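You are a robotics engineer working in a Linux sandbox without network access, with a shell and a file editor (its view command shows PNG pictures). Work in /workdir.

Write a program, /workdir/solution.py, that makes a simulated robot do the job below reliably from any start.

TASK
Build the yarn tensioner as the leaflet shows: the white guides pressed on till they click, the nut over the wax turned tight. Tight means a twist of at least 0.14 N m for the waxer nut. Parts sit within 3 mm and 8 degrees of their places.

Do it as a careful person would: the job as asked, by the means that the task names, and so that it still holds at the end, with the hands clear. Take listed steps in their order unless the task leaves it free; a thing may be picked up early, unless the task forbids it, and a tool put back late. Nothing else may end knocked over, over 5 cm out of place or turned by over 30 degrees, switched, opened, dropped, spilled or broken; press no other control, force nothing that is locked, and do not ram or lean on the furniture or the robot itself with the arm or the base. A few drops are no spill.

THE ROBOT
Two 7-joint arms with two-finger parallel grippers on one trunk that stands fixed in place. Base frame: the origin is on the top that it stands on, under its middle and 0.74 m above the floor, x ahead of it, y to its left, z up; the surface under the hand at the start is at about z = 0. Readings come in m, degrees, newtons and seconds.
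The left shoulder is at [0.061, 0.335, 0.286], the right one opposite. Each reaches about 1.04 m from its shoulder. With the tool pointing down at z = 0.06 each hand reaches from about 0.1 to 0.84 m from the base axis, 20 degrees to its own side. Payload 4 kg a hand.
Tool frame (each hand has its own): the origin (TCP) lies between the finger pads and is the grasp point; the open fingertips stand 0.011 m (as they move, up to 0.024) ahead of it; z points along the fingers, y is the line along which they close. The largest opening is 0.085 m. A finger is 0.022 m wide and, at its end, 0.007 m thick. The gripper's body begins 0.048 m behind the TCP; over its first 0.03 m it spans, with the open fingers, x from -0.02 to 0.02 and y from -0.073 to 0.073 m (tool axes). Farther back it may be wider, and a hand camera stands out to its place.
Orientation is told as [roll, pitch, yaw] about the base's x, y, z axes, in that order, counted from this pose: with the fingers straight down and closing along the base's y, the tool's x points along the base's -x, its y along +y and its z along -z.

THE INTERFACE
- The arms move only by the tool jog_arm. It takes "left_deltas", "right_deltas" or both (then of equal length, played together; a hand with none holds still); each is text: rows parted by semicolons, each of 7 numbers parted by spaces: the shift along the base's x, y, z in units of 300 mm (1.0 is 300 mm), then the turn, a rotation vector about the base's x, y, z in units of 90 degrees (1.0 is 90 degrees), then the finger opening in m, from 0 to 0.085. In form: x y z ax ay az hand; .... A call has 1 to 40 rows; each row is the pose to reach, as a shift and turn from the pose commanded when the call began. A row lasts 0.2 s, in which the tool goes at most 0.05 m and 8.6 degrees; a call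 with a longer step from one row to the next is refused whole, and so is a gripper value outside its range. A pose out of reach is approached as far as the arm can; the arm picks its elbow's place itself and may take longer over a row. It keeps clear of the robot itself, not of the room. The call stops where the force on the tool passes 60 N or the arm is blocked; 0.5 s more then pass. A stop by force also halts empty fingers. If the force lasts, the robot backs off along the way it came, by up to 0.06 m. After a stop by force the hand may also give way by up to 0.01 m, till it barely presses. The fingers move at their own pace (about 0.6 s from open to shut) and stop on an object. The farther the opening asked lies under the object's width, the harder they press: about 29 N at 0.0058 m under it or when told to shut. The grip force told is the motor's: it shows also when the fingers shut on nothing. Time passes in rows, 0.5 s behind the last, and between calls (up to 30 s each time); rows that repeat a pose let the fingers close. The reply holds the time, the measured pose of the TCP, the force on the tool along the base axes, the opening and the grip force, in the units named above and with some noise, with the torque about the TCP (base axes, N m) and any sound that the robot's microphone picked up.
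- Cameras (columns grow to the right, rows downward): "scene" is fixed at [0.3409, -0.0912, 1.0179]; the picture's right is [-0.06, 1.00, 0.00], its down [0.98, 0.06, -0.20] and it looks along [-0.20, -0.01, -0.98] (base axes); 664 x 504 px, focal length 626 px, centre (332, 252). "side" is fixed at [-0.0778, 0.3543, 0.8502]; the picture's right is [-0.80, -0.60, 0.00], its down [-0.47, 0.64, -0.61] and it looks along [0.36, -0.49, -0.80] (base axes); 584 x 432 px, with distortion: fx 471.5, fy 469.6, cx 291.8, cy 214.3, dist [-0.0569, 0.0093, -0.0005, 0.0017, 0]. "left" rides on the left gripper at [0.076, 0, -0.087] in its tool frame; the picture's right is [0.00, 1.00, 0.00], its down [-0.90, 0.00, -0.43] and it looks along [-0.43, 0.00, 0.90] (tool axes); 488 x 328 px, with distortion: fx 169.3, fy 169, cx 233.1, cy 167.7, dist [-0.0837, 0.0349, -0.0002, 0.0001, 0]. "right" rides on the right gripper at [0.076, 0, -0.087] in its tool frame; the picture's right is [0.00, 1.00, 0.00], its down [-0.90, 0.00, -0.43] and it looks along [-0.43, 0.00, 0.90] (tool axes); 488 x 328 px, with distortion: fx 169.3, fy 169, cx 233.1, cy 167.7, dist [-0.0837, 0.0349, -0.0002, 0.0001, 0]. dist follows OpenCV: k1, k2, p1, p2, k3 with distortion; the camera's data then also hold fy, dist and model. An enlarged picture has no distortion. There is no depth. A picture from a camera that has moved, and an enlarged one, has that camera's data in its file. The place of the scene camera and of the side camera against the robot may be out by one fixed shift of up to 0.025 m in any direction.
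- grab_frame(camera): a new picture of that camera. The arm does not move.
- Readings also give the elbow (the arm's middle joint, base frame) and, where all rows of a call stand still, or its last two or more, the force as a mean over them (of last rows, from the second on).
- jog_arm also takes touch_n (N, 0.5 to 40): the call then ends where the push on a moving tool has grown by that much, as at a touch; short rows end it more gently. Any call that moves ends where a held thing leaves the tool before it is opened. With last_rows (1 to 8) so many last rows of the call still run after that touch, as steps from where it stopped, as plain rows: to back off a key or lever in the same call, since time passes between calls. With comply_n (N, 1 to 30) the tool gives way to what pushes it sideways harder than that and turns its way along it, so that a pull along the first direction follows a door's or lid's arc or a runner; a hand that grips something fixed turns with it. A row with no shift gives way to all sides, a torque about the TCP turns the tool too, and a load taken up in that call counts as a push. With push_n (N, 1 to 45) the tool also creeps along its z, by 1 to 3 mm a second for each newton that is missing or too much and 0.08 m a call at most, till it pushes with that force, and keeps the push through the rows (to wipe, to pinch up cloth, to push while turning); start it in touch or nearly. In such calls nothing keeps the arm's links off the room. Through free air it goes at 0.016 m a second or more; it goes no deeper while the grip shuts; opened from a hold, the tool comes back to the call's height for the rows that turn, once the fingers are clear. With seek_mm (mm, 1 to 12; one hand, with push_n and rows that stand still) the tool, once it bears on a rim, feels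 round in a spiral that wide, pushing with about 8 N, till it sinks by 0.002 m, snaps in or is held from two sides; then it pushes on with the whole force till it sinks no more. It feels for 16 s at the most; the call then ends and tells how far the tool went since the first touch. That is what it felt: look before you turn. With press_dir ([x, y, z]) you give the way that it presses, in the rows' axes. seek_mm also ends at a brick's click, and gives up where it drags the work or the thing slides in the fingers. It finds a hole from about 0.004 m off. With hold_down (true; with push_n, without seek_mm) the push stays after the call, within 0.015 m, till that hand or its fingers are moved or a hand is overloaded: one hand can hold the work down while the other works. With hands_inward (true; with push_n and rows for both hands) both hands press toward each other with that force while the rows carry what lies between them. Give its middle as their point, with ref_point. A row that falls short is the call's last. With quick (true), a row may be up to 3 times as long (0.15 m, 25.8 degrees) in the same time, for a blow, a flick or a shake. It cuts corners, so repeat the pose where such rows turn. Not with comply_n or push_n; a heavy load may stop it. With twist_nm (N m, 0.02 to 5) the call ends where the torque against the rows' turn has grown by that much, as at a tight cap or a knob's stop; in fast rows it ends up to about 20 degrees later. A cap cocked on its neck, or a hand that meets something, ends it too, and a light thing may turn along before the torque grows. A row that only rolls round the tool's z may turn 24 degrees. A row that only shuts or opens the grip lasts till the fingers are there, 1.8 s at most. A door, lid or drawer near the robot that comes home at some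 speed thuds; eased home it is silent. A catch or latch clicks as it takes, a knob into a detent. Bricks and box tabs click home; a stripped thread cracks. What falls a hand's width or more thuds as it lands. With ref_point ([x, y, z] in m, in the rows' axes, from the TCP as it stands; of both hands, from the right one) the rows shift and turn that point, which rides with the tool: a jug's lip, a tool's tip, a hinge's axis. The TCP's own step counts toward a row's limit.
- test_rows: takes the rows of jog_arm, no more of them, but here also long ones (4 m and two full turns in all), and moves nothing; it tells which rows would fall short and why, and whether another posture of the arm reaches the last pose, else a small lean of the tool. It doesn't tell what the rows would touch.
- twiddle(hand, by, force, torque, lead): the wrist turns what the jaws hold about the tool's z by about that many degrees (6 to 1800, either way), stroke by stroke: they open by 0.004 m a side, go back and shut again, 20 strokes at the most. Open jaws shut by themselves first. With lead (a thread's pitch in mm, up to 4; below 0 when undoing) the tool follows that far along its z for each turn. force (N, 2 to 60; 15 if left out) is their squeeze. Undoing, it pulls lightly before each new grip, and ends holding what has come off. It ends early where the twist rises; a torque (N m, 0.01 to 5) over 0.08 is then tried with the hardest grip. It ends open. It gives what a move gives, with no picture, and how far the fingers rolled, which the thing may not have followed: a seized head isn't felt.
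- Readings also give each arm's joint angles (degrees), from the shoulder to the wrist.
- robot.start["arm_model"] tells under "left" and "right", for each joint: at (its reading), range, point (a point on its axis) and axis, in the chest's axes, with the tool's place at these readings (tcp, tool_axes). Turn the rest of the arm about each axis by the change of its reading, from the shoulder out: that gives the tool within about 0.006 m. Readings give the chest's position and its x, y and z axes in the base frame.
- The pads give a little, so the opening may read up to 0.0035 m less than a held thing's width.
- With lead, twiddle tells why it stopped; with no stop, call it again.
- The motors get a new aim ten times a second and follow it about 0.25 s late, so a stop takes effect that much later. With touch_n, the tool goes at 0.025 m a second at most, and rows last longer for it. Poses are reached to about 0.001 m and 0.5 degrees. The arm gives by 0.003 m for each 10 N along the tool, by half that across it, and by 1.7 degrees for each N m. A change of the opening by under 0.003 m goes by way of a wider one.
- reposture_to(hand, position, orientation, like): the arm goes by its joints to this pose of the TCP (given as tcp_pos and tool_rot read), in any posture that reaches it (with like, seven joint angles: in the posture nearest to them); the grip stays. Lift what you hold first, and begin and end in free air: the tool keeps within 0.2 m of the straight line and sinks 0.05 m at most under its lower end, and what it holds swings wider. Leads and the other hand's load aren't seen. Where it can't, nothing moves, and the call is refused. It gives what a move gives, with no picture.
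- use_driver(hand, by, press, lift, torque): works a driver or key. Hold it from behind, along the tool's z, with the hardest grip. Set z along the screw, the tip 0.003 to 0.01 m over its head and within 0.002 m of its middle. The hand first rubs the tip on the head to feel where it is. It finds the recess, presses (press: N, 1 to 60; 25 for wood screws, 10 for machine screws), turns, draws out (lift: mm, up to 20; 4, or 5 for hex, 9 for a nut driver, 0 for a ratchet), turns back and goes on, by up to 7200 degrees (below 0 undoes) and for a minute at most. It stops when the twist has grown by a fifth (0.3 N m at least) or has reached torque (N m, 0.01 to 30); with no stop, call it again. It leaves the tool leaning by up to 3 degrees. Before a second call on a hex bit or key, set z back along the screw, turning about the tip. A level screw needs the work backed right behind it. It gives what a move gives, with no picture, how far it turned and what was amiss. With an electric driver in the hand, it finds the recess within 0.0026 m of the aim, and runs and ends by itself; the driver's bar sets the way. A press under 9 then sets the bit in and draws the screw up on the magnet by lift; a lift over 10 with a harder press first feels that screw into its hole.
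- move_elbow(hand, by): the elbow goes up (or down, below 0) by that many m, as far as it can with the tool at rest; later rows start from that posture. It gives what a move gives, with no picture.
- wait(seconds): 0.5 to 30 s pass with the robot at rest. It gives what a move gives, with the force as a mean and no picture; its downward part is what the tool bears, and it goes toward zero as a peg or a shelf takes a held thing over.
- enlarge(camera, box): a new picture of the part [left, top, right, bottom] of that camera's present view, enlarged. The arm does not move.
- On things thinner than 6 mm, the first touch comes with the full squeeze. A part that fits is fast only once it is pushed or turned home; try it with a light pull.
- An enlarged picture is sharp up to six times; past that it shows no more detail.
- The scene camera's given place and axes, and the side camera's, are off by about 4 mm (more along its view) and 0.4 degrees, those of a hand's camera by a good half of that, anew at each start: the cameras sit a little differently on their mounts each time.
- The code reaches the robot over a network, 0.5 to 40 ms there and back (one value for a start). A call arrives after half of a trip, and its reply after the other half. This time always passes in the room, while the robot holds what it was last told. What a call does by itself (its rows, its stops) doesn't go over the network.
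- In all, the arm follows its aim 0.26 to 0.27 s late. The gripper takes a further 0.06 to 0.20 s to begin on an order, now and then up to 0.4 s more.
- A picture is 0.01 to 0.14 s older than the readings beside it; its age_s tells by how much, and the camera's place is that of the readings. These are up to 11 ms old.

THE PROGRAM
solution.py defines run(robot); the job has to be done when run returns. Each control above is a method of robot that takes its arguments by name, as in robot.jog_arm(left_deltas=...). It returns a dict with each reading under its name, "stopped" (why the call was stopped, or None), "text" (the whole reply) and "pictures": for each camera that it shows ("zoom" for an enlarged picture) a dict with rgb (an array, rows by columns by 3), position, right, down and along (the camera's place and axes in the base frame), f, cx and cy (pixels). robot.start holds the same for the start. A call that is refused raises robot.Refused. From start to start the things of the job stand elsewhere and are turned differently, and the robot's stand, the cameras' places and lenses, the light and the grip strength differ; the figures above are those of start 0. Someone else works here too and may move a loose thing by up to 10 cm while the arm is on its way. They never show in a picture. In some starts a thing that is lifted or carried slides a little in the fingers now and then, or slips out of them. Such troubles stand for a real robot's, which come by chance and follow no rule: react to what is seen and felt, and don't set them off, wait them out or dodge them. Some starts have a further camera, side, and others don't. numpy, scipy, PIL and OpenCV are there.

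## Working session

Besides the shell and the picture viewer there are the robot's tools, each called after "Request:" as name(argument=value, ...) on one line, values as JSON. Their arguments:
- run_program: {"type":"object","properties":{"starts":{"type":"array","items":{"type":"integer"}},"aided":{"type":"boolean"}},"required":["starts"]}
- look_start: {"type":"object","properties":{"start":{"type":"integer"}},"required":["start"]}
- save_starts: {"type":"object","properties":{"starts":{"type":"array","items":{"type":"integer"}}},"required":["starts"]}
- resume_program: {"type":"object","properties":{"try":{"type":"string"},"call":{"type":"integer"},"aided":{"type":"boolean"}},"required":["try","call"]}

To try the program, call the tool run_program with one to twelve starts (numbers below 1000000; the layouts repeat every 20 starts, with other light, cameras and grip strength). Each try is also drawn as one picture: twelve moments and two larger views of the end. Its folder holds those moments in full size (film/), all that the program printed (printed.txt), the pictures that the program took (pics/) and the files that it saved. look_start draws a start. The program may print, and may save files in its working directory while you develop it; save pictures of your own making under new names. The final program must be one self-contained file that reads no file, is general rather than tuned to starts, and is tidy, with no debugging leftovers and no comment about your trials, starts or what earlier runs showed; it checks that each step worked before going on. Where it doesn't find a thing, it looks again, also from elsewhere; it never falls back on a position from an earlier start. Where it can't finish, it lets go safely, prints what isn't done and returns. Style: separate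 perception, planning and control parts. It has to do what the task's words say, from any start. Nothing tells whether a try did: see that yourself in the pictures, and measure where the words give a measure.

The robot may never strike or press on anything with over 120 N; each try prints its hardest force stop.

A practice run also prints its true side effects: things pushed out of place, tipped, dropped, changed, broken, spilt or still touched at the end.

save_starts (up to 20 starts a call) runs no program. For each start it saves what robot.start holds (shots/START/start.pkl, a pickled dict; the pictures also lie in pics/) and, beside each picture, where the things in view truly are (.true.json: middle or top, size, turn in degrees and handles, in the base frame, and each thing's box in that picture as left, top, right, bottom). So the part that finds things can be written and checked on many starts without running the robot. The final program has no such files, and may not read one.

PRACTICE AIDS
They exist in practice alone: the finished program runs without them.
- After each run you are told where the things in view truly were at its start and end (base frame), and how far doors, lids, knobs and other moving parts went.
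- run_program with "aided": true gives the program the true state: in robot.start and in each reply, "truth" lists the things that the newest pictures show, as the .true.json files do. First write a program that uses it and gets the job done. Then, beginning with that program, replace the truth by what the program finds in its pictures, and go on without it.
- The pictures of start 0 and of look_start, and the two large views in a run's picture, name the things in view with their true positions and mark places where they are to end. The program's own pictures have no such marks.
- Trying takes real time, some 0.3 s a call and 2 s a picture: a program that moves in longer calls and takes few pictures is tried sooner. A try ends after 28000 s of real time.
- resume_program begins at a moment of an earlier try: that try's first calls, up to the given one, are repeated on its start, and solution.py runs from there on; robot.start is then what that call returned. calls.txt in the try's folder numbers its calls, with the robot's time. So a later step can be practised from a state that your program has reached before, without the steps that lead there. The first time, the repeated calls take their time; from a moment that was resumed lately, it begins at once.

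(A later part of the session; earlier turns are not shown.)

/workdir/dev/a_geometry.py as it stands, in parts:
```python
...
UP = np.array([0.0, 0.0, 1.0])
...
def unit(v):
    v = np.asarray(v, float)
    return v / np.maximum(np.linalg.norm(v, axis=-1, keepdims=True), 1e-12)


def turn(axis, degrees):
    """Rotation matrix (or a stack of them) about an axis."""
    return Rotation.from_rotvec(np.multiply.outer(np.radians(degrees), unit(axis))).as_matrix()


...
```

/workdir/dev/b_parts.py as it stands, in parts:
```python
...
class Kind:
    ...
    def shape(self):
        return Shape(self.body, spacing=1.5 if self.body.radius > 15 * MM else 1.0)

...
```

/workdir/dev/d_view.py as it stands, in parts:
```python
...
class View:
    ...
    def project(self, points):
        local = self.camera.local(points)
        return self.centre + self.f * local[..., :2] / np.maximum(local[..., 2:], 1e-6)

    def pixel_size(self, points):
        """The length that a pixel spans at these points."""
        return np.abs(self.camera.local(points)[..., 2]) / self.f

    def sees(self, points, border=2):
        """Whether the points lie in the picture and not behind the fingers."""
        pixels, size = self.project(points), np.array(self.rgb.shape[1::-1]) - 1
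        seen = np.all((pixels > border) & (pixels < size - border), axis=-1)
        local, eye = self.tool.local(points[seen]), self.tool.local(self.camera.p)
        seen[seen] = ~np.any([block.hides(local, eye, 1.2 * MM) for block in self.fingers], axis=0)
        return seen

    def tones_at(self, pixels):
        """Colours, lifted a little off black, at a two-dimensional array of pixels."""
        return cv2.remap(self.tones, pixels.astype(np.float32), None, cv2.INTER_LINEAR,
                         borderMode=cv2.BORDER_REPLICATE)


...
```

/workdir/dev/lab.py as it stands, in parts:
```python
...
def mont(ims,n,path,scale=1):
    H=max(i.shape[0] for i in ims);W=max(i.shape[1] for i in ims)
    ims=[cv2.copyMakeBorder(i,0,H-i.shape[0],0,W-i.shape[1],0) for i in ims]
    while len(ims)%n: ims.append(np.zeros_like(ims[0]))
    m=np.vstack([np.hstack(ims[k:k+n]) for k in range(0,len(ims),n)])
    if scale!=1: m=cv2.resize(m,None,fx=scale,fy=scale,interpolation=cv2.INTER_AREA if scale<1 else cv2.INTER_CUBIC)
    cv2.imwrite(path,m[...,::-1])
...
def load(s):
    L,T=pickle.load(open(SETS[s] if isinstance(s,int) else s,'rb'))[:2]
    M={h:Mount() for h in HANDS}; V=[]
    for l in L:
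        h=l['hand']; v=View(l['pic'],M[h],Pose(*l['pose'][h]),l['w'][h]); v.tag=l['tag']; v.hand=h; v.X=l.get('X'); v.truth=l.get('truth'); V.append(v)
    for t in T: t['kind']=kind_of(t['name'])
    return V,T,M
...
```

```bash
cd /workdir/dev; cat c_kin.py d_view.py d_find.py
```

```text
class Kinematics:
    """One arm as a ball shoulder, a hinged elbow and a ball wrist; all methods take stacks."""

    def __init__(self, model, chest):
        placed, points, axes = Pose(np.array(chest, float), np.eye(3)), [], []
        for point, axis, reading in zip(model["point"], model["axis"], model["at"]):
            points.append(placed.apply(point))
            axes.append(placed.R @ axis)
            R = turn(axis, -reading)
            placed = placed @ Pose(point - R @ point, R)
        heights = [points[1][2], points[3][2], points[5][2], placed.apply(model["tcp"])[2]]
        self.upper, self.fore, self.hand = np.diff(heights)
        self.shoulder = np.array([*points[0][:2], heights[0]])
        self.sign = np.sign([axis[1] + axis[2] for axis in axes])
        self.limits = np.array(model["range"], float)
        self.flange = placed.R @ np.array(model["tool_axes"]).T

    @staticmethod
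    def _chain(angles):
        R = np.eye(3)
        for i, angle in enumerate(angles):
            R = R @ turn([0, 1, 0] if i % 2 else UP, angle)
        return R

    def forward(self, joints):
        """Elbow, wrist, tool position and tool rotation for rows of joint angles."""
        a = (np.atleast_2d(joints) * self.sign).T
        elbow = self.shoulder + self.upper * self._chain(a[:2])[:, :, 2]
        wrist = elbow + self.fore * self._chain(a[:4])[:, :, 2]
        R = self._chain(a)
        return elbow, wrist, wrist + self.hand * R[:, :, 2], R @ self.flange

    def inverse(self, p, R, swivel=0.0):
        """Joint angles with the elbow up, swung out by swivel; NaN where out of reach."""
        p, R = np.reshape(p, (-1, 3)), np.reshape(R, (-1, 3, 3))
        span = p - self.hand * R[:, :, 2] - self.shoulder
        length, along = np.linalg.norm(span, axis=1), unit(span)
        bend = (length ** 2 - self.upper ** 2 - self.fore ** 2) / (2 * self.upper * self.fore)
        lift = np.arccos(np.clip((self.upper ** 2 + length ** 2 - self.fore ** 2)
                                 / (2 * self.upper * length), -1, 1))[:, None]
        above = unit(UP - along * along[:, 2:])
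        swing = np.reshape(np.radians(swivel), (-1, 1))
        out = np.cos(swing) * above + np.sin(swing) * np.cross(along, above)
        upper = np.cos(lift) * along + np.sin(lift) * out
        a1, a2 = self._aim(upper, along)
        fore = np.einsum("nij,ni->nj", self._chain([a1, a2]), span - self.upper * upper)
        a3 = np.degrees(np.arctan2(fore[:, 1], fore[:, 0]))
        a4 = np.degrees(np.arccos(np.clip(bend, -1, 1)))
        rest = np.swapaxes(self._chain([a1, a2, a3, a4]), 1, 2) @ R @ self.flange.T
        a5, a6 = self._aim(rest[:, :, 2], np.array([[1.0, 0, 0]]))
        rest = np.swapaxes(self._chain([a5, a6]), 1, 2) @ rest
        a7 = np.degrees(np.arctan2(rest[:, 1, 0], rest[:, 0, 0]))
        joints = np.column_stack([a1, a2, a3, a4, a5, a6, a7]) * self.sign
        joints[np.abs(bend) > 1] = np.nan
        return joints

    @staticmethod
    def _aim(direction, ahead):
        """Pan and tilt that point a z axis along direction, panning toward ahead."""
        side = np.where(np.sum(direction[:, :2] * ahead[:, :2], axis=1) < 0, -1.0, 1.0)
        return (np.degrees(np.arctan2(side * direction[:, 1], side * direction[:, 0])),
                side * np.degrees(np.arccos(np.clip(direction[:, 2], -1, 1))))

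    def margin(self, joints):
        """Each joint's distance from its nearer limit, negative where out of reach."""
        gaps = np.minimum(joints - self.limits[:, 0], self.limits[:, 1] - joints)
        return np.nan_to_num(gaps, nan=-180.0)



# ======================================================================================
# Perception
# ======================================================================================

def nudged(pose, twist):
    """The pose shifted by twist[:3] and turned about its own origin by twist[3:] (radians)."""
    return Pose(pose.p + twist[:3], Rotation.from_rotvec(twist[3:]).as_matrix() @ pose.R)


def twist_between(old, new):
    return np.concatenate([new.p - old.p, Rotation.from_matrix(new.R @ old.R.T).as_rotvec()])


def leeway(shift, rotation, R=np.eye(3)):
    """The information matrix of a pose known to so many mm and degrees along the axes R."""
    weights = 1 / np.concatenate([np.multiply(shift, MM * np.ones(3)),
                                  np.radians(rotation) * np.ones(3)]) ** 2
    axes = np.kron(np.eye(2), R)
    return axes @ np.diag(weights) @ axes.T


@dataclass
class Mount:
    """What is known of a hand camera: how it sits off its given place, in its own axes, and
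    what colour the bench has in its pictures."""
    error: np.ndarray = field(default_factory=lambda: np.zeros(6))
    information: np.ndarray = field(default_factory=lambda: leeway(2.0, 0.22))
    bench: np.ndarray = field(default_factory=lambda: np.zeros(3))


class View:
    """One undistorted picture of a hand camera, with the pose of the hand that took it."""

    def __init__(self, picture, mount, tool, opening):
        self.rgb, self.mount, self.tool = picture["rgb"], mount, tool
        self.fingers = finger_blocks(opening)
        self.f, self.centre = picture["f"], np.array([picture["cx"], picture["cy"]]) - 0.5
        axes = np.column_stack([picture[name] for name in ("right", "down", "along")])
        self.given = Pose(np.array(picture["position"]), Rotation.from_matrix(axes).as_matrix())
        self.tones = cv2.GaussianBlur(self.rgb.astype(np.float32) + 30, (0, 0), 0.7)

    @property
    def camera(self):
        return self.given @ nudged(Pose(np.zeros(3), np.eye(3)), self.mount.error)

    def project(self, points):
        local = self.camera.local(points)
        return self.centre + self.f * local[..., :2] / np.maximum(local[..., 2:], 1e-6)

    def pixel_size(self, points):
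        """The length that a pixel spans at these points."""
        return np.abs(self.camera.local(points)[..., 2]) / self.f

    def sees(self, points, border=2):
        """Whether the points lie in the picture and not behind the fingers."""
        pixels, size = self.project(points), np.array(self.rgb.shape[1::-1]) - 1
        seen = np.all((pixels > border) & (pixels < size - border), axis=-1)
        local, eye = self.tool.local(points[seen]), self.tool.local(self.camera.p)
        seen[seen] = ~np.any([block.hides(local, eye, 1.2 * MM) for block in self.fingers], axis=0)
        return seen

    def tones_at(self, pixels):
        """Colours, lifted a little off black, at a two-dimensional array of pixels."""
        return cv2.remap(self.tones, pixels.astype(np.float32), None, cv2.INTER_LINEAR,
                         borderMode=cv2.BORDER_REPLICATE)


class EdgeSearch:
    """The picture edges found across a shape's predicted edges, up to reach to either side."""
    STEP, FAINT, PLAIN = 0.5, 0.004, 0.025

    def __init__(self, view, shape, pose, reach, screens=()):
        camera = view.camera
        points, directions, lengths = shape.edges(pose.local(camera.p))
        points, directions = pose.apply(points), directions @ pose.R.T
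        seen = view.sees(points)
        for other, at in screens:
            seen[seen] = ~other.hides(at.local(points[seen]), at.local(camera.p))
        self.points, self.weights = points[seen], lengths[seen] / shape.spacing
        self.share = lengths[seen].sum() / max(lengths.sum(), 1e-9)
        if not seen.any():
            return
        local = camera.local(self.points)
        sheet = np.cross(local, directions[seen] @ camera.R)
        sheet /= np.maximum(np.linalg.norm(sheet[:, :2], axis=1, keepdims=True), 1e-12)
        self.pixel = local[:, 2] / view.f
        self.by_pose = np.hstack([sheet @ camera.R.T,
                                  np.cross(self.points - pose.p, sheet @ camera.R.T)])
        self.by_mount = -np.hstack([sheet, np.cross(local, sheet)])
        self.pixels, self.across = view.project(self.points), sheet[:, :2]
        self._find_edges(view, reach / self.pixel.min() + 3)

    def _find_edges(self, view, span):
        steps = np.arange(-span, span, self.STEP)
        line = self.pixels[:, None] + steps[:, None] * self.across[:, None]
        along = self.across[:, None, ::-1] * [-1, 1]
        before, on, after = (view.tones_at(line + 1.2 * k * along) for k in (-1, 0, 1))
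        slope = np.gradient(before + on + after, axis=1) / (3 * self.STEP)
        slope, skew = (np.sqrt(np.mean(g ** 2, axis=2)) for g in (slope, (after - before) / 2.4))
        left, middle, right = slope[:, :-2], slope[:, 1:-1], slope[:, 2:]
        strength = np.maximum((slope - 1.5 * skew) / on.mean(axis=2) - self.FAINT, 0)[:, 1:-1]
        peak = (middle > left) & (middle >= right)
        self.strength = peak * strength / (strength + self.PLAIN)
        nudge = peak * 0.5 * (left - right) / np.minimum(left - 2 * middle + right, -1e-9)
        self.offsets = (steps[1:-1] + self.STEP * nudge) * self.pixel[:, None]

    def pull(self, moved, blur):
        """Each point's remaining offset to the edges near it, its support, and its spread."""
        blur = np.hypot(blur, 0.5 * self.pixel)
        gaps = self.offsets - moved[:, None]
        votes = self.strength * np.exp(-0.5 * (gaps / blur[:, None]) ** 2)
        total = votes.sum(axis=1)
        return (votes * gaps).sum(axis=1) / (total + 1e-9), total / (total + 0.15), blur


@dataclass
class Fit:
    """A pose fitted to pictures; score tells how much of the shape's outline they show."""
    pose: Pose
    score: float
    information: np.ndarray
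    extent: float


def fit_edges(shape, pose, views, known, blurs=(1.5, 0.7, 0.3), screens=(), calibrate=False):
    """Moves the shape from pose till its edges lie on those of the pictures.

    known is the information matrix of the first pose; blurs (mm) tell how far off an edge is
    looked for in each pass; screens are (shape, pose) pairs that hide things behind them. With
    calibrate, the mounts of the cameras are fitted as well."""
    mounts = list({id(v.mount): v.mount for v in views}.values()) if calibrate else []
    first, errors = pose, [mount.error for mount in mounts]
    prior = block_diag(known, *(mount.information for mount in mounts))
    for blur in np.array(blurs) * MM:
        searches = [(v, EdgeSearch(v, shape, pose, 3 * blur, screens)) for v in views]
        searches = [(s, np.hstack([s.by_pose, *(s.by_mount * (m is v.mount) for m in mounts)]))
                    for v, s in searches if len(s.points)]
        if not searches:
            return Fit(first, 0.0, known, 0.0)
        drift = np.concatenate([twist_between(first, pose),
                                *(m.error - e for m, e in zip(mounts, errors))])
        step = np.zeros(len(prior))
        for narrowing in np.geomspace(1, 0.6, 8):
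            information, gradient, found = prior.copy(), -prior @ (drift + step), 0.0
            for search, slopes in searches:
                gaps, support, spread = search.pull(slopes @ step, blur * narrowing)
                weights = search.weights * support / (2 * spread) ** 2
                information += slopes.T @ (weights[:, None] * slopes)
                gradient += slopes.T @ (weights * gaps)
                found += search.weights @ support
            step += 1.4 * np.linalg.solve(information, gradient)
        pose = nudged(pose, step[:6])
        for i, mount in enumerate(mounts, 1):
            mount.error = mount.error + step[6 * i:6 * i + 6]
    spread = np.linalg.inv(information)
    for i, mount in enumerate(mounts, 1):
        mount.information = np.linalg.inv(spread[6 * i:6 * i + 6, 6 * i:6 * i + 6])
    return Fit(pose, found / sum(s.weights.sum() for s, _ in searches),
               np.linalg.inv(spread[:6, :6]), sum(s.share for s, _ in searches))


def colour_of(tones):
    """Lightness, redness and blueness, as logarithms."""
    red, green, blue = np.moveaxis(np.log(np.maximum(tones, 1.0)), -1, 0)
    return np.stack([(red + green + blue) / 3, red - green, blue - green], axis=-1)


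def likeness(colours, reference):
    """From 0 to 1, how well colours suit a (mean, spread) pair."""
    mean, spread = np.array(reference, np.float32)
    return 1 / (1 + (np.sum(((colours - mean) / spread) ** 2, axis=-1) / 6) ** 2)


def learn_bench_colour(views):
    """Takes the commonest colour in these pictures of one camera for the bench's."""
    views[0].mount.bench = np.median(
        np.concatenate([colour_of(v.tones[::4, ::4]).reshape(-1, 3) for v in views]), axis=0)


class Map:
    """Pictures laid flat on a level plane over the bench; rows run along y, columns along x."""
    CORNER, CELL, SIZE = np.array([-0.08, -0.8]), 2 * MM, (420, 800)

    def __init__(self, views, height):
        self.height = height
        self.layers = [self._lay_flat(view) for view in views]
        self.weight = sum(weight for _, weight in self.layers)

    def _lay_flat(self, view):
        camera = view.camera
        lens = np.array([[view.f, 0, view.centre[0]], [0, view.f, view.centre[1]], [0, 0, 1]])
        rows, columns = np.mgrid[:view.rgb.shape[0]:4, :view.rgb.shape[1]:4] + 1.5
        rays = unit(np.dstack([columns, rows, np.ones_like(rows)]) @ np.linalg.inv(lens).T
                    @ camera.R.T)
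        quality = view.sees(camera.p + 0.3 * rays) * np.maximum(-rays[..., 2] - 0.4, 0) ** 2
        quality = cv2.resize(cv2.erode(quality.astype(np.float32), None), view.rgb.shape[1::-1])
        warp = lens @ camera.R.T @ np.column_stack([
            [self.CELL, 0, 0], [0, self.CELL, 0], [*self.CORNER, self.height] - camera.p])
        fine = max(self.CELL * view.f / camera.p[2] / 3, 0.3)
        colours = colour_of(cv2.GaussianBlur(view.tones, (0, 0), fine)) - view.mount.bench
        colours, weight = (cv2.warpPerspective(image.astype(np.float32), warp, self.SIZE,
                                               flags=cv2.INTER_LINEAR | cv2.WARP_INVERSE_MAP)
                           for image in (colours, quality))
        return (colours * (weight[..., None] > 0)).astype(np.float16), weight

    def place(self, cell):
        return np.array([*(self.CORNER + self.CELL * np.asarray(cell)), self.height])

    def mean(self, measure):
        """A measure of the colours, averaged over the pictures that show each place."""
        total = sum(measure(colours.astype(np.float32)) * weight for colours, weight in self.layers)
        return total / (self.weight + 1e-4)

    def rectangles(self, block, colour, count, yaws=range(0, 180, 3)):
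        """The poses at which the block's footprint best fills a patch of that colour."""
        seen = (self.weight > 1e-3).astype(np.float32)
        image = cv2.resize(np.dstack([seen * self.mean(lambda c: likeness(c, colour)), seen]),
                           None, fx=0.5, fy=0.5, interpolation=cv2.INTER_AREA)
        inner = np.round(block.half[:2] / self.CELL / 2).astype(int) * 2 + 1
        found, side = [], 460
        for yaw in yaws:
            R = turn(UP, yaw)[:2, :2]
            warp = np.column_stack([R, np.array(image.shape[1::-1]) / 2 - R @ [side / 2, side / 2]])
            turned = cv2.warpAffine(image, warp, (side, side),
                                    flags=cv2.INTER_LINEAR | cv2.WARP_INVERSE_MAP)
            inside, whole = (cv2.boxFilter(turned, -1, tuple(map(int, size)), normalize=False)
                             for size in (inner, inner + 8))
            score = (inside[..., 0] / (0.7 * inside[..., 1] + 0.3 * inner.prod())
                     - (whole - inside)[..., 0] / ((whole - inside)[..., 1] + 20))
            for _ in range(count):
                _, best, _, cell = cv2.minMaxLoc(score)
                middle = self.place(2 * warp @ [*cell, 1] + 0.5) * [1, 1, 0]
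                found.append((best, Pose(middle, turn(UP, yaw))))
                cv2.circle(score, cell, int(inner.min()), -1, -1)
        chosen = []
        for score, pose in sorted(found, key=lambda item: -item[0]):
            if score > 0.2 and all(np.linalg.norm(pose.p - other.p) > 1.8 * block.half[:2].min()
                                   for other in chosen):
                chosen.append(pose)
        return [pose.shifted(-pose.R @ (block.middle * [1, 1, 0])) for pose in chosen[:count]]

    def spots(self):
        """The places where something small stands out from its surroundings."""
        def contrast(colours):
            coded = np.clip(128 + colours * [110, 220, 220], 0, 255).astype(np.uint8)
            apart = cv2.absdiff(coded, cv2.medianBlur(coded, 35)).astype(np.float32) / 110
            return np.minimum(np.linalg.norm(apart, axis=2), 0.4)

        salience = cv2.GaussianBlur(self.mean(contrast), (0, 0), 3)
        peaks = (salience >= cv2.dilate(salience, np.ones((11, 11)))) & (salience > 0.09)
        cells = np.argwhere(peaks)[np.argsort(-salience[peaks])]
        return [self.place(cell[::-1]) for cell in cells]


def best_views(views, point, count):
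    """The pictures that show a place whole and most sharply."""
    around = point + 0.028 * heading(np.arange(0, 360, 45))
    cost = [v.pixel_size(point) / max(unit(v.camera.p - point)[2], 0.1)
            / (v.sees(around).mean() + 1e-3) ** 4 for v in views]
    return [views[i] for i in np.argsort(cost)[:count] if views[i].sees(point[None])[0]]


class Patch:
    """The edges round a point, as a camera aimed at that point would show them."""
    PIXEL, HALF, REACH, BINS = 0.9 * MM, 48, 17, 8

    def __init__(self, view, point):
        self.eye, self.point = view.camera.p, point
        self.R = frame_about(point - self.eye)
        across = np.arange(-self.HALF, self.HALF + 1) * self.PIXEL
        places = point + np.dstack(np.meshgrid(across, across)) @ self.R[:, :2].T
        fine = max(0.4 * self.PIXEL / view.pixel_size(point), 0.3)
        tones = cv2.remap(cv2.GaussianBlur(view.tones, (0, 0), fine),
                          view.project(places).astype(np.float32), None, cv2.INTER_LINEAR,
                          borderMode=cv2.BORDER_REPLICATE)
        self.colours = colour_of(tones) - view.mount.bench
        down, right = np.gradient(np.log(tones), axis=(0, 1))
        slopes = np.array([np.sqrt(np.mean((c * right + s * down) ** 2, axis=2))
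                           for c, s, _ in heading(np.arange(self.BINS) * 180 / self.BINS)])
        slopes = np.maximum(slopes - 1.2 * np.roll(slopes, self.BINS // 2, axis=0) - 0.008, 0)
        edges = (view.sees(places) * slopes / (slopes + 0.04)).astype(np.float32)
        self.windows = sliding_window_view(edges, (2 * self.REACH + 1,) * 2, axis=(1, 2))

    @classmethod
    @lru_cache(maxsize=None)
    def templates(cls, kind):
        """The kind's outline for all directions of its axis, in the patch's axes and pixels."""
        axes, outlines, eye = [], [], np.array([0, 0, -0.3])
        for slant in np.arange(0, 91 if kind.reversible else 181, 10):
            R = turn([0, 1, 0], 180 - slant)
            points, directions, lengths = kind.shape.edges(R.T @ eye)
            picks = np.searchsorted(np.cumsum(lengths), np.linspace(0, 0.99 * lengths.sum(), 100))
            points, directions = points[picks] @ R.T, directions[picks] @ R.T
            points = points / (1 - points[:, 2:] / eye[2]) / cls.PIXEL
            count = int(32 * np.sin(np.radians(slant))) + 1
            for spin in turn(UP, np.arange(count) * 360 / count):
                x, y, _ = (directions @ spin.T).T
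                bins = np.round(np.arctan2(x, -y) / np.pi * cls.BINS).astype(int) % cls.BINS
                x, y, _ = np.round(points @ spin.T).astype(int).T + cls.HALF - cls.REACH
                axes.append(spin @ R[:, 2])
                outlines.append((bins, y, x))
        return np.array(axes), outlines

    def suits(self, kind):
        """Whether enough of the patch's middle has the kind's colour."""
        middle = slice(self.HALF - 14, self.HALF + 15)
        return np.mean(likeness(self.colours[middle, middle], kind.colour) > 0.5) > 0.1

    def match(self, kind):
        """For each direction of the kind's axis: the axis, the best place and its score."""
        axes, outlines = self.templates(kind)
        scores = np.array([self.windows[outline].mean(axis=0) for outline in outlines])
        best = scores.reshape(len(scores), -1).argmax(axis=1)
        shifts = np.column_stack(np.unravel_index(best, scores.shape[1:])[::-1]) - self.REACH
        axes = axes @ self.R.T
        if kind.reversible:
            axes *= np.where(axes[:, 2:] < 0, -1, 1)
        return axes, self.point + self.PIXEL * shifts @ self.R[:, :2].T, scores.max(axis=(1, 2))


def colour_match(kind, pose, views):
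    """From 0 to 1, how much of the part's surface has the kind's colour in the pictures."""
    shares = []
    for view in views:
        skin = kind.skin[::3][~kind.shape.hides(kind.skin[::3], pose.local(view.camera.p))]
        points = pose.apply(0.85 * skin)
        points = points[view.sees(points)]
        if len(points):
            colours = colour_of(view.tones_at(view.project(points)[None])) - view.mount.bench
            shares.append(likeness(colours, kind.colour).mean())
    return np.mean(shares) if shares else 0.0


def fit_loose(kind, pose, views, slabs):
    """Fits a part that rests on something; a nearly upright or level axis is taken to be so."""
    fit = fit_edges(kind.shape, pose, views, leeway((5, 5, 2), 10), (1.6, 0.8))
    axis, slack = fit.pose.axis, 6.0
    if abs(axis[2]) > np.cos(np.radians(8)):
        axis, slack = np.sign(axis[2]) * UP, 0.2
    elif abs(axis[2]) < np.sin(np.radians(6)):
        axis, slack = unit(axis * [1, 1, 0]), (0.2, 5, 0.2)
    if kind.reversible and axis[2] < 0:
        axis = -axis
    pose = Pose(fit.pose.p, frame_about(axis, UP if abs(axis[2]) < 0.9 else None))
    known = leeway(2.0, slack, pose.R[:, [1, 0, 2]])
    return fit_edges(kind.shape, pose, views, known, (0.7, 0.35))


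def recognise(kind, patch, views, slabs):
    """The likeliest pose of such a part in the patch, and how well the pictures bear it out."""
    axes, places, scores = patch.match(kind)
    upright = np.argmin(angle_between(axes, UP))
    tries = [(UP, places[upright])] if scores[upright] > 0.7 * scores.max() else []
    for i in np.argsort(-scores):
        if len(tries) == 3 or scores[i] < max(0.8 * scores.max(), 0.15):
            break
        if all(angle_between(axes[i], axis) > 22 for axis, _ in tries):
            tries.append((axes[i], places[i]))
    best = (0.0, None)
    for axis, place in tries:
        pose, ray = Pose(place, frame_about(axis)), place - patch.eye
        for _ in range(2):
            pose = pose.shifted(ray * (resting(kind, pose, slabs).p - pose.p)[2] / ray[2])
        fit = fit_loose(kind, pose, views, slabs)
        afloat = abs((resting(kind, fit.pose, slabs).p - fit.pose.p)[2])
        score = (fit.score * (0.6 + 0.4 * colour_match(kind, fit.pose, views))
                 * (1.06 if fit.pose.axis[2] > 0.99 else 1.0) - 10 * max(afloat - 4 * MM, 0))
        best = max(best, (score, fit.pose), key=lambda item: item[0])
    return best
```

```bash
cd /workdir/dev; cat lab.py xbase.py view.py; cat ../tmp/t12.py; cat ex4.py ex5.py
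```

```text
import sys, pickle, time, glob, os
for _f in os.environ.get('PARTS','a_geometry b_shapes b_parts d_view d_find').split():
    if os.path.exists(f'/workdir/dev/{_f}.py'): exec(compile(open(f'/workdir/dev/{_f}.py').read(),_f,'exec'))
np.set_printoptions(precision=2,suppress=True,linewidth=190)
def mont(ims,n,path,scale=1):
    H=max(i.shape[0] for i in ims);W=max(i.shape[1] for i in ims)
    ims=[cv2.copyMakeBorder(i,0,H-i.shape[0],0,W-i.shape[1],0) for i in ims]
    while len(ims)%n: ims.append(np.zeros_like(ims[0]))
    m=np.vstack([np.hstack(ims[k:k+n]) for k in range(0,len(ims),n)])
    if scale!=1: m=cv2.resize(m,None,fx=scale,fy=scale,interpolation=cv2.INTER_AREA if scale<1 else cv2.INTER_CUBIC)
    cv2.imwrite(path,m[...,::-1])
SETS={int(p.split('start')[1].split('/')[0]):p for p in glob.glob('/workdir/runs/00[56]_start*/log.pkl')}
NAME={'steel':'disc','brass':'cup','red':'red','blue':'blue','wax roll':'wax','wax cover':'cover','porcelain':'guide','waxer nut':'nut','tensioner bed':'bed','tensioner leaflet':'leaflet','waxer parts':'board','disc board':'board'}
def kind_of(n): return next((v for k,v in NAME.items() if n.startswith(k)),n)
def load(s):
    L,T=pickle.load(open(SETS[s] if isinstance(s,int) else s,'rb'))[:2]
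    M={h:Mount() for h in HANDS}; V=[]
    for l in L:
        h=l['hand']; v=View(l['pic'],M[h],Pose(*l['pose'][h]),l['w'][h]); v.tag=l['tag']; v.hand=h; v.X=l.get('X'); v.truth=l.get('truth'); V.append(v)
    for t in T: t['kind']=kind_of(t['name'])
    return V,T,M
def bed_truth(T):
    t=[t for t in T if t['kind']=='bed'][0]; return Pose(np.array([*t['centre'][:2],0.]),turn(UP,t['yaw']))
def overlay(v,items,k=2,crop=None,gain=1.0):
    im=cv2.convertScaleAbs(cv2.resize(v.rgb,None,fx=k,fy=k,interpolation=cv2.INTER_CUBIC),alpha=gain)
    for shape,pose in items:
        P=pose.apply(shape.edges(pose.local(v.camera.p))[0]); P=P[v.sees(P)]
        for u in (v.project(P)+.5)*k-.5: cv2.circle(im,tuple(int(x*16) for x in u),12,(255,0,255),-1,cv2.LINE_AA,4)
    if crop is not None:
        X,r=crop; u=(v.project(X)+.5)*k; r=int(r/v.pixel_size(X)*k)
        im=cv2.getRectSubPix(im,(2*r,2*r),(float(u[0]),float(u[1])))
    return im
FLAT=lambda s=10,a=3: leeway((s,s,.01),(.01,.01,a))
KN=dict(guide=GUIDE,disc=DISC,cup=CUP,red=RED,blue=BLUE,wax=WAX,cover=COVER,nut=NUT); NK={v:k for k,v in KN.items()}; SHAPES={k:v.shape for k,v in KN.items()}
def yaw_of(P): return np.degrees(np.arctan2(P.R[1,0],P.R[0,0]))
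def tilt_of(P): return angle_between(P.axis,UP)
import pickle, time
np.set_printoptions(precision=4,suppress=True,linewidth=170)
def proj(p,X):
    d=np.atleast_2d(X)-p['position']; z=d@p['along']; x=d@p['right']/z; y=d@p['down']/z
    if 'dist' in p:
        k=p['dist']; r2=x*x+y*y; s=1+k[0]*r2+k[1]*r2*r2; x,y=x*s,y*s
    return np.stack([p['cx']+p['f']*x, p['cy']+p.get('fy',p['f'])*y],1)
def rpose(r,h): return Pose(np.array(r[h+'_tcp_pos']), Rotation.from_euler('xyz',r[h+'_tool_rot'],degrees=True).as_matrix()@TOOL_DOWN)
def down(yaw,lean=0):
    "tool x (camera) toward heading yaw; lean>0 lifts the camera side"
    return turn(UP,yaw)@turn([0,1,0],-lean)@np.diag([1.,-1,-1])
class B:
    def __init__(s,robot):
        s.robot=robot; s.r=robot.start; s.w={h:0.085 for h in HANDS}; s.log=[]
        s.k={h:Kinematics(robot.start['arm_model'][h],robot.start['chest position']) for h in HANDS}
    def pose(s,h): return rpose(s.r,h)
    def say(s,h,p,R,tag):
        P=s.pose(h); print(tag,h,'t',s.r['time_s'],'err',np.round((P.p-p)*1e3,1),np.round(turn_size(R,P.R),1),s.r[h+'_joint angles'],s.r[h+'_ft_force'],'w',s.r[h+'_gripper_width'],s.r[h+'_grip_force'],s.r['stopped'])
    def rows(s,h,ps,Rs,**kw):
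        for k in range(0,len(ps),40):
            P=s.pose(h)
            rows=";".join(" ".join(f"{x:.5f}" for x in [*((p-P.p)/0.3),*(Rotation.from_matrix(R@P.R.T).as_rotvec(degrees=True)/90),s.w[h]]) for p,R in zip(ps[k:k+40],Rs[k:k+40]))
            s.r=s.robot.jog_arm(**{h+'_deltas':rows},**kw)
    def move(s,h,p=None,R=None,w=None,step=0.03,hold=0,**kw):
        P=s.pose(h); p=P.p if p is None else np.array(p); R=P.R if R is None else R
        if w is not None: s.w[h]=w
        v=Rotation.from_matrix(R@P.R.T).as_rotvec()
        n=int(max(1,np.ceil(np.linalg.norm(p-P.p)/step),np.ceil(turn_size(R,P.R)/7)))
        f=np.r_[np.arange(1,n+1)/n,np.ones(hold)]
        s.rows(h,[P.p+(p-P.p)*x for x in f],[Rotation.from_rotvec(v*x).as_matrix()@P.R for x in f],**kw); s.say(h,p,R,'move')
        return s.r
    def go(s,h,p,R):
        k=s.k[h]; P=s.pose(h); q0=k.inverse(P.p,P.R)[0]; q1=k.inverse(p,R)[0]
        if k.margin(q1).min()<1: print('unreachable',q1); return False
        n=2
        while True:
            _,_,ps,Rs=k.forward(np.linspace(q0,q1,n))
            if np.linalg.norm(np.diff(ps,axis=0),axis=1).max()<0.04 and turn_size(Rs[1:],Rs[:-1]).max()<7.5: break
            n+=1
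        s.rows(h,ps[1:],Rs[1:]); print(' plan',np.round(q1,1)); s.say(h,p,R,'go'); return True
    def repost(s,h,p,R,sw=0):
        q=s.k[h].inverse(p,R,sw)[0]; print(' plan',np.round(q,1))
        s.r=s.robot.reposture_to(hand=h,position=list(map(float,p)),orientation=list(map(float,Rotation.from_matrix(R@TOOL_DOWN.T).as_euler('xyz',degrees=True))),like=list(map(float,q))); s.say(h,p,R,'repost')
    def zoom(s,h,X,z,tag=None):
        c=s.robot.start['pictures'][h]; cam=dict(c)
        if h in HANDS:
            M=s.pose(h)@rpose(s.robot.start,h).inverse(); cam['position']=M.apply(c['position'])
            for k in('right','down','along'): cam[k]=M.R@c[k]
        u=proj(cam,X)[0]; H,W=c['rgb'].shape[:2]; w,hh=W/z/2,H/z/2
        u=np.clip(u,[w,hh],[W-w,H-hh])
        r=s.robot.enlarge(camera=h,box=[int(round(x)) for x in(u[0]-w,u[1]-hh,u[0]+w,u[1]+hh)])
        s.log.append(dict(tag=tag,pic=r['pictures']['zoom'],pose={g:(rpose(r if g+'_tcp_pos' in r else s.r,g).p,rpose(r if g+'_tcp_pos' in r else s.r,g).R) for g in HANDS},X=X,hand=h,w={g:s.r[g+'_gripper_width'] for g in HANDS},truth=r.get('truth')))
        return r['pictures']['zoom']
import sys; sys.path.insert(0,'/workdir/dev')
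exec(open('/workdir/dev/a_geometry.py').read()); exec(open('/workdir/dev/xbase.py').read())
def mont(ims,n,path,scale=1):
    H=max(i.shape[0] for i in ims);W=max(i.shape[1] for i in ims)
    ims=[cv2.copyMakeBorder(i,0,H-i.shape[0],0,W-i.shape[1],0) for i in ims]
    while len(ims)%n: ims.append(np.zeros_like(ims[0]))
    m=np.vstack([np.hstack(ims[k:k+n]) for k in range(0,len(ims),n)])
    if scale!=1: m=cv2.resize(m,None,fx=scale,fy=scale,interpolation=cv2.INTER_AREA if scale<1 else cv2.INTER_CUBIC)
    cv2.imwrite(path,m[...,::-1])
def plane(pic,o,a,b,ra,rb,res):
    A,Bb=np.meshgrid(np.arange(*ra,res),np.arange(*rb,res))
    u=proj(pic,(o+A[...,None]*a+Bb[...,None]*b).reshape(-1,3)).astype(np.float32).reshape(*A.shape,2)-.5
    return cv2.remap(pic['rgb'],u[...,0],u[...,1],cv2.INTER_CUBIC)
def grid(im,ra,rb,res,gain=1.0):
    im=cv2.convertScaleAbs(im,alpha=gain)
    for a in np.arange(np.ceil(ra[0]/0.001),ra[1]/0.001):
        x=int((a*0.001-ra[0])/res); cv2.line(im,(x,0),(x,14 if a%5==0 else 5),(255,0,0))
        if a%10==0: cv2.putText(im,str(int(a)),(x-8,28),0,.4,(255,255,0))
    for a in np.arange(np.ceil(rb[0]/0.001),rb[1]/0.001):
        x=int((a*0.001-rb[0])/res); cv2.line(im,(0,x),(14 if a%5==0 else 5,x),(255,0,0))
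        if a%10==0: cv2.putText(im,str(int(a)),(16,x+4),0,.4,(255,255,0))
    return im
exec(open('/workdir/dev/lab.py').read())
for s in [int(a) for a in sys.argv[1:]] or sorted(SETS):
    V,T,M=load(s); t0=time.time()
    for h in HANDS: learn_bench_colour([v for v in V if v.hand==h and v.tag=='survey'])
    vs=[v for v in V if v.tag=='survey']
    m=Map(vs,.012); t1=time.time()
    def rep(ps,k,mod):
        for P in ps:
            t=min([t for t in T if t['kind']==k],key=lambda t:np.linalg.norm(t['centre']-P.p)); print('  ',k,((P.p-t['centre'])*1e3)[:2].round(),round((yaw_of(P)-t['yaw']+mod/2)%mod-mod/2),end='')
    print(s,end='')
    rep(m.rectangles(BED_PLATE,BED_COLOUR,1),'bed',180); rep(m.rectangles(BOARD,BOARD_COLOUR,2),'board',180)
    rep(Map([v for v in V if v.tag in('survey','start')],0).rectangles(LEAFLET_HEM,PAPER_COLOUR,1,range(-110,-69,1)),'leaflet',360)
    t2=time.time(); S=np.array(m.spots())
    d=[(round(np.linalg.norm((S-t['centre'])[:,:2],axis=1).min()*1e3),t['kind'],int(np.linalg.norm((S-t['centre'])[:,:2],axis=1).argmin())) for t in T if t['kind'] in KN]
    print('\n     ',len(S),sorted(d)[-3:],max(x[2] for x in d),round(t1-t0,1),round(t2-t1,1),round(time.time()-t2,1))
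    if len(sys.argv)>1:
        im=np.dstack([m.mean(lambda c:c[...,i]) for i in range(3)]); g=im[...,0]-(im[...,1]+im[...,2])/3; im=np.uint8(np.clip(140*np.exp(np.dstack([g+im[...,1],g,g+im[...,2]]))-30,0,255)).copy()
        for p in S: cv2.circle(im,tuple(np.int32((p[:2]-m.CORNER)/m.CELL)),3,(255,0,255))
        globals().setdefault('ims',[]).append(im)
if len(sys.argv)>1: mont(ims,4,'tmp/a.png')
def run(robot):
    import builtins; builtins.print=lambda *a,**k:None
    b=B(robot); T=robot.start['truth']; t0=time.time()
    def box(h,bx,tag):
        r=robot.enlarge(camera=h,box=bx)
        b.log.append(dict(tag=tag,pic=r['pictures']['zoom'],pose={g:(b.pose(g).p,b.pose(g).R) for g in HANDS},hand=h,w={g:b.r[g+'_gripper_width'] for g in HANDS},truth=r.get('truth'),q={g:b.r[g+'_joint angles'] for g in HANDS}))
    def head(h,p): d=np.array(p)-b.k[h].shoulder; return np.degrees(np.arctan2(d[1],d[0]))
    def elbow(h):
        k=b.k[h]; P=b.pose(h); e=k.forward(k.inverse(P.p,P.R))[0][0]
        d=np.linalg.norm(e-b.r[h+'_elbow'])
        if d>0.07:
            t=b.r['time_s']; b.r=robot.move_elbow(hand=h,by=0.2); print('elbow',round(d,3),'->',round(np.linalg.norm(e-b.r[h+'_elbow']),3),'took',b.r['time_s']-t,'moved',(b.pose(h).p-P.p)*1e3,b.r[h+'_joint angles'])
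    try:
        leaf=[t for t in T if 'leaflet' in t['name']][0]['centre']; cy=leaf[1]
        bed=[t for t in T if 'bed' in t['name']][0]; bc=np.array(bed['centre'])
        for h in HANDS: box(h,[0,0,488,328],'start')
        park={'left':[0.26,0.36,0.34],'right':[0.26,-0.33,0.34]}
        for h in HANDS: b.repost(h,park[h],down(0))
        for h,s in(('left',1),('right',-1)):
            for x,y,lean in[(0.24,0.36,-25),(0.24,0.36,0),(0.38,0.36,0),(0.38,0.11,0),(0.24,0.11,0),(0.24,0.11,-25)]:
                p=[x,cy+s*y,0.25]
                if s*p[1]<0.0: p[1]=0.0
                if b.go(h,p,down(0,lean)):
                    elbow(h); box(h,[0,0,272,183],'survey'); box(h,[200,0,472,183],'survey')
            mine=[t for t in T if t['size'][0]<0.05 and (t['centre'][1]-cy)*s>0 and np.hypot(t['centre'][0]-0.06,t['centre'][1]-s*0.33)>0.22 and t['centre'][0]<leaf[0]-0.12]
            for t in mine:
                c=np.array(t['centre'])
                for dy in([0,80*s] if t['tilt'] or 'guide' in t['name'] else [0]):
                    if b.go(h,[c[0],c[1],0.11],down(head(h,c)-dy)):
                        elbow(h); b.zoom(h,c,4,t['name'])
            if np.hypot(bc[0]-0.06,bc[1]-s*0.33)<0.6:
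              for dy,z in((-85,0.15),(0,0.2),(85,0.15)):
                p=np.array([max(bc[0],0.25),bc[1],z])
                if b.go(h,p,down(head(h,p)+dy)):
                    elbow(h); b.zoom(h,bc,1.7,'bed'); b.zoom(h,bc,3.5,'bedz')
            b.go(h,park[h],down(0)); elbow(h)
    finally:
        pickle.dump((b.log,T,robot.start['arm_model']),open('log.pkl','wb')); print(time.time()-t0)
def run(robot):
    b=B(robot); T=robot.start['truth']; h='right'
    f=open('log.txt','w')
    import builtins; pr=builtins.print; builtins.print=lambda *a,**k:(pr(*a,file=f),f.flush())
    def find(n,near): return min([t for t in T if n in t['name']],key=lambda t:np.hypot(t['centre'][0]-near[0],t['centre'][1]-near[1]))
    bed=find('bed',(0,0)); bc=np.array(bed['centre']); bx=heading(bed['yaw'])
    def fix(p,R):
        for i in range(2): b.move(h,p,R,hold=1)
    def pick(t,d,yaw):
        c=np.array(t['centre']); top=t['foot_top_z'][1]; z=max(t['foot_top_z'][0]+.0255,top+.012)
        b.w[h]=d+.016; R=down(yaw)
        b.go(h,[c[0],c[1],.11],R); b.r=robot.move_elbow(hand=h,by=.2); b.move(h,[c[0],c[1],z+.03],R); b.move(h,[c[0],c[1],z],R,step=.012,hold=1)
        b.move(h,w=max(0,d-.008)); b.move(h,[c[0],c[1],.12]); return z-t['foot_top_z'][0]
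    def txt(): print('   TEXT',b.r['text'].replace('\n',' | ')[:900])
    def put(s,foot,ztip,zseat,d,yaw,off=(0,0),fine=True):
        p=bc+bx*s+[off[0],off[1],0]; R=down(yaw)
        b.go(h,[p[0],p[1],.12],R); fix([p[0],p[1],ztip+foot+.005],R); b.zoom(h,np.array([p[0],p[1],ztip]),3,'over')
        z=ztip+foot+.005
        while z>zseat+foot-.003:
            z-=.003 if fine else .05
            z=max(z,zseat+foot-.0031)
            b.move(h,[p[0],p[1],z],R,step=.002,hold=2,touch_n=6); print('    foot z',round((b.pose(h).p[2]-foot)*1e3,1),b.r[h+'_moment'])
            if b.r['stopped']: txt(); break
        return p,R
    def release(d):
        b.move(h,w=d+.012); P=b.pose(h); b.move(h,[P.p[0],P.p[1],.12]); b.zoom(h,P.p*[1,1,0]+[0,0,.03],3,'done')
    try:
        b.repost('left',[0.26,0.45,0.34],down(0)); b.repost(h,[0.26,-0.33,0.34],down(0))
        print('GUIDE'); foot=pick(find('guide',(.426,-.093)),.018,45); p,R=put(.124,foot,.033,.017,.018,90)
        for n in (8,15,25):
            b.move(h,hold=5,push_n=n); print(' push',n,round((b.pose(h).p[2]-foot)*1e3,1)); txt()
        release(.018)
        print('DISC'); foot=pick(find('steel',(.46,0)),.04,45); put(-.062,foot,.064,.024,.04,90,off=(.0015,0)); release(.04)
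        print('CUP'); foot=pick(find('cup',(.2,0)),.04,90); put(-.062,foot,.064,.034,.04,90,fine=False); release(.04)
        print('BLUE'); foot=pick(find('blue',(.2,0)),.022,45); put(-.062,foot,.064,.037,.022,90,fine=False); release(.022)
        w=find('wax roll',(0,0))
        print('WAX'); foot=pick(w,.038,w['yaw']-90); put(.070,foot,.061,.024,.038,90); release(.038)
        print('COVER'); foot=pick(find('cover',(0,0)),.034,20); put(.070,foot,.061,.042,.034,90,fine=False); release(.034)
        print('NUT'); foot=pick(find('waxer nut',(0,0)),.027,20); put(.070,foot,.061,.045,.027,90)
        for i in range(3):
            b.r=robot.twiddle(hand=h,by=720,force=15,torque=0.2,lead=1.0); txt(); print('    foot z',round((b.pose(h).p[2]-foot)*1e3,1),b.r['time_s']); b.zoom(h,b.pose(h).p+[0,0,-.02],3,'nut')
        release(.027)
    finally:
        pickle.dump((b.log,T),open('log.pkl','wb'))
```

View /workdir/start0/pics/000_scene.png

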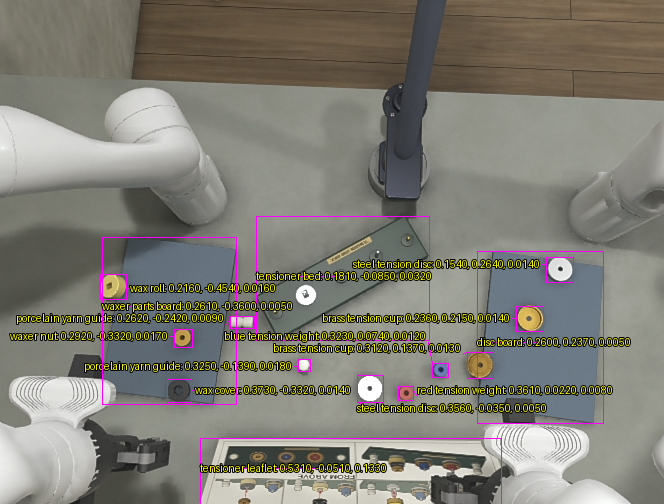

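```bash
cd /workdir; cat > tmp/t13.py <<'E'
exec(open('/workdir/dev/lab.py').read())
ims=[]
for s in range(20):
    st=pickle.load(open(f'shots/{s}/start.pkl','rb'))
    import json
    T=json.load(open(glob.glob(f'shots/{s}/pics/*scene.true.json')[0]))
    T=T if isinstance(T,list) else T.get('things',T)
    l=[t for t in T if 'leaflet' in t['name']]
    if s==0: print(l, st['pictures'].keys())
    print(s,[ (np.round(t['centre'],3).tolist(),t['yaw'],np.round(t['size'],3).tolist()) for t in l], list(st['pictures']))
E
python tmp/t13.py; ls runs; ls runs/00[12]* | head -30
```

```text
[{'name': 'tensioner leaflet', 'centre': [0.531, -0.051, 0.133], 'size': [0.42, 0.193, 0.265], 'yaw': -88.0, 'tilt': 0, 'foot_top_z': [0.0, 0.265], 'box': [200, 438, 501, 504]}] dict_keys(['scene', 'right', 'left', 'side'])
0 [([0.531, -0.051, 0.133], -88.0, [0.42, 0.193, 0.265])] ['scene', 'right', 'left', 'side']
1 [([0.645, -0.023, 0.133], -90.0, [0.42, 0.193, 0.265])] ['scene', 'right', 'left', 'side']
2 [([0.596, -0.067, 0.133], -90.0, [0.42, 0.193, 0.265])] ['scene', 'right', 'left', 'side']
3 [([0.642, -0.033, 0.133], -91.0, [0.42, 0.193, 0.265])] ['scene', 'right', 'left', 'side']
4 [([0.643, -0.056, 0.133], -91.0, [0.42, 0.193, 0.265])] ['scene', 'right', 'left', 'side']
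5 [([0.635, -0.015, 0.133], -88.0, [0.42, 0.193, 0.265])] ['scene', 'right', 'left', 'side']
6 [([0.634, -0.094, 0.133], -94.0, [0.42, 0.193, 0.265])] ['scene', 'right', 'left', 'side']
7 [([0.578, -0.172, 0.133], -92.0, [0.42, 0.193, 0.265])] ['scene', 'right', 'left', 'side']
8 [([0.568, -0.129, 0.133], -87.0, [0.42, 0.193, 0.265])] ['scene', 'right', 'left', 'side']
9 [([0.575, 0.001, 0.133], -87.0, [0.42, 0.193, 0.265])] ['scene', 'right', 'left', 'side']
10 [([0.54, 0.058, 0.133], -88.0, [0.42, 0.193, 0.265])] ['scene', 'right', 'left', 'side']
11 [([0.596, -0.063, 0.133], -89.0, [0.42, 0.193, 0.265])] ['scene', 'right', 'left', 'side']
12 [([0.59, -0.025, 0.133], -87.0, [0.42, 0.193, 0.265])] ['scene', 'right', 'left', 'side']
13 [([0.64, -0.197, 0.133], -91.0, [0.42, 0.193, 0.265])] ['scene', 'right', 'left', 'side']
14 [([0.585, -0.16, 0.133], -90.0, [0.42, 0.193, 0.265])] ['scene', 'right', 'left', 'side']
15 [([0.628, 0.168, 0.133], -91.0, [0.42, 0.193, 0.265])] ['scene', 'right', 'left', 'side']
16 [([0.535, -0.01, 0.133], -90.0, [0.42, 0.193, 0.265])] ['scene', 'right', 'left', 'side']
17 [([0.584, 0.055, 0.133], -90.0, [0.42, 0.193, 0.265])] ['scene', 'right', 'left', 'side']
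18 [([0.635, 0.04, 0.133], -90.0, [0.42, 0.193, 0.265])] ['scene', 'right', 'left', 'side']
19 [([0.635, -0.01, 0.133], -90.0, [0.42, 0.193, 0.265])] ['scene', 'right', 'left', 'side']
002_start9
003_start9
004_start4
005_start0
005_start10
005_start15
005_start2
006_start1
006_start11
006_start12
006_start13
006_start14
006_start3
006_start4
006_start5
006_start6
006_start7
006_start8
006_start9
007_start4
008_start4
calls.txt
film
film.png
pics
printed.txt
solution.py
```

```bash
cd /workdir; cat > tmp/t13.py <<'E'
exec(open('/workdir/dev/lab.py').read())
ims=[]
for s in [0,3,7,10,13,15]:
    V,T,M=load(s)
    l=[t for t in T if t['kind']=='leaflet'][0]; c=np.array(l['centre']); R=turn(UP,l['yaw'])
    # plane of the leaflet
    o=c*[1,1,0]+R@[0,-.096,0]; a=R@[1,0,0]; b=R@unit([0,.192,.265])
    A,B_=np.meshgrid(np.arange(-.21,.21,.0007),np.arange(.33,0,-.0007))
    P=o+A[...,None]*a+B_[...,None]*b
    best=None
    acc=np.zeros(P.shape,np.float32); w=np.zeros(P.shape[:2],np.float32)
    for v in V:
        if v.tag not in('start',): continue
        m=v.sees(P); q=m/(v.pixel_size(P)*1e3)**4
        acc+=(v.tones_at(v.project(P))-30)*q[...,None]; w+=q
    ims.append(np.uint8(np.clip(acc/(w[...,None]+1e-9),0,255)))
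mont(ims,3,'tmp/a.png')
E
python tmp/t13.py; ls pics runs/002_start9/pics | head -30
```

```text
pics:

runs/002_start9/pics:
000_left.json
000_left.png
000_right.json
000_right.png
000_scene.json
000_scene.png
000_side.json
000_side.png
002_scene.json
002_scene.png
003_zoom.json
003_zoom.png
004_zoom.json
004_zoom.png
005_zoom.json
005_zoom.png
006_zoom.json
006_zoom.png
007_zoom.json
007_zoom.png
008_zoom.json
008_zoom.png
```

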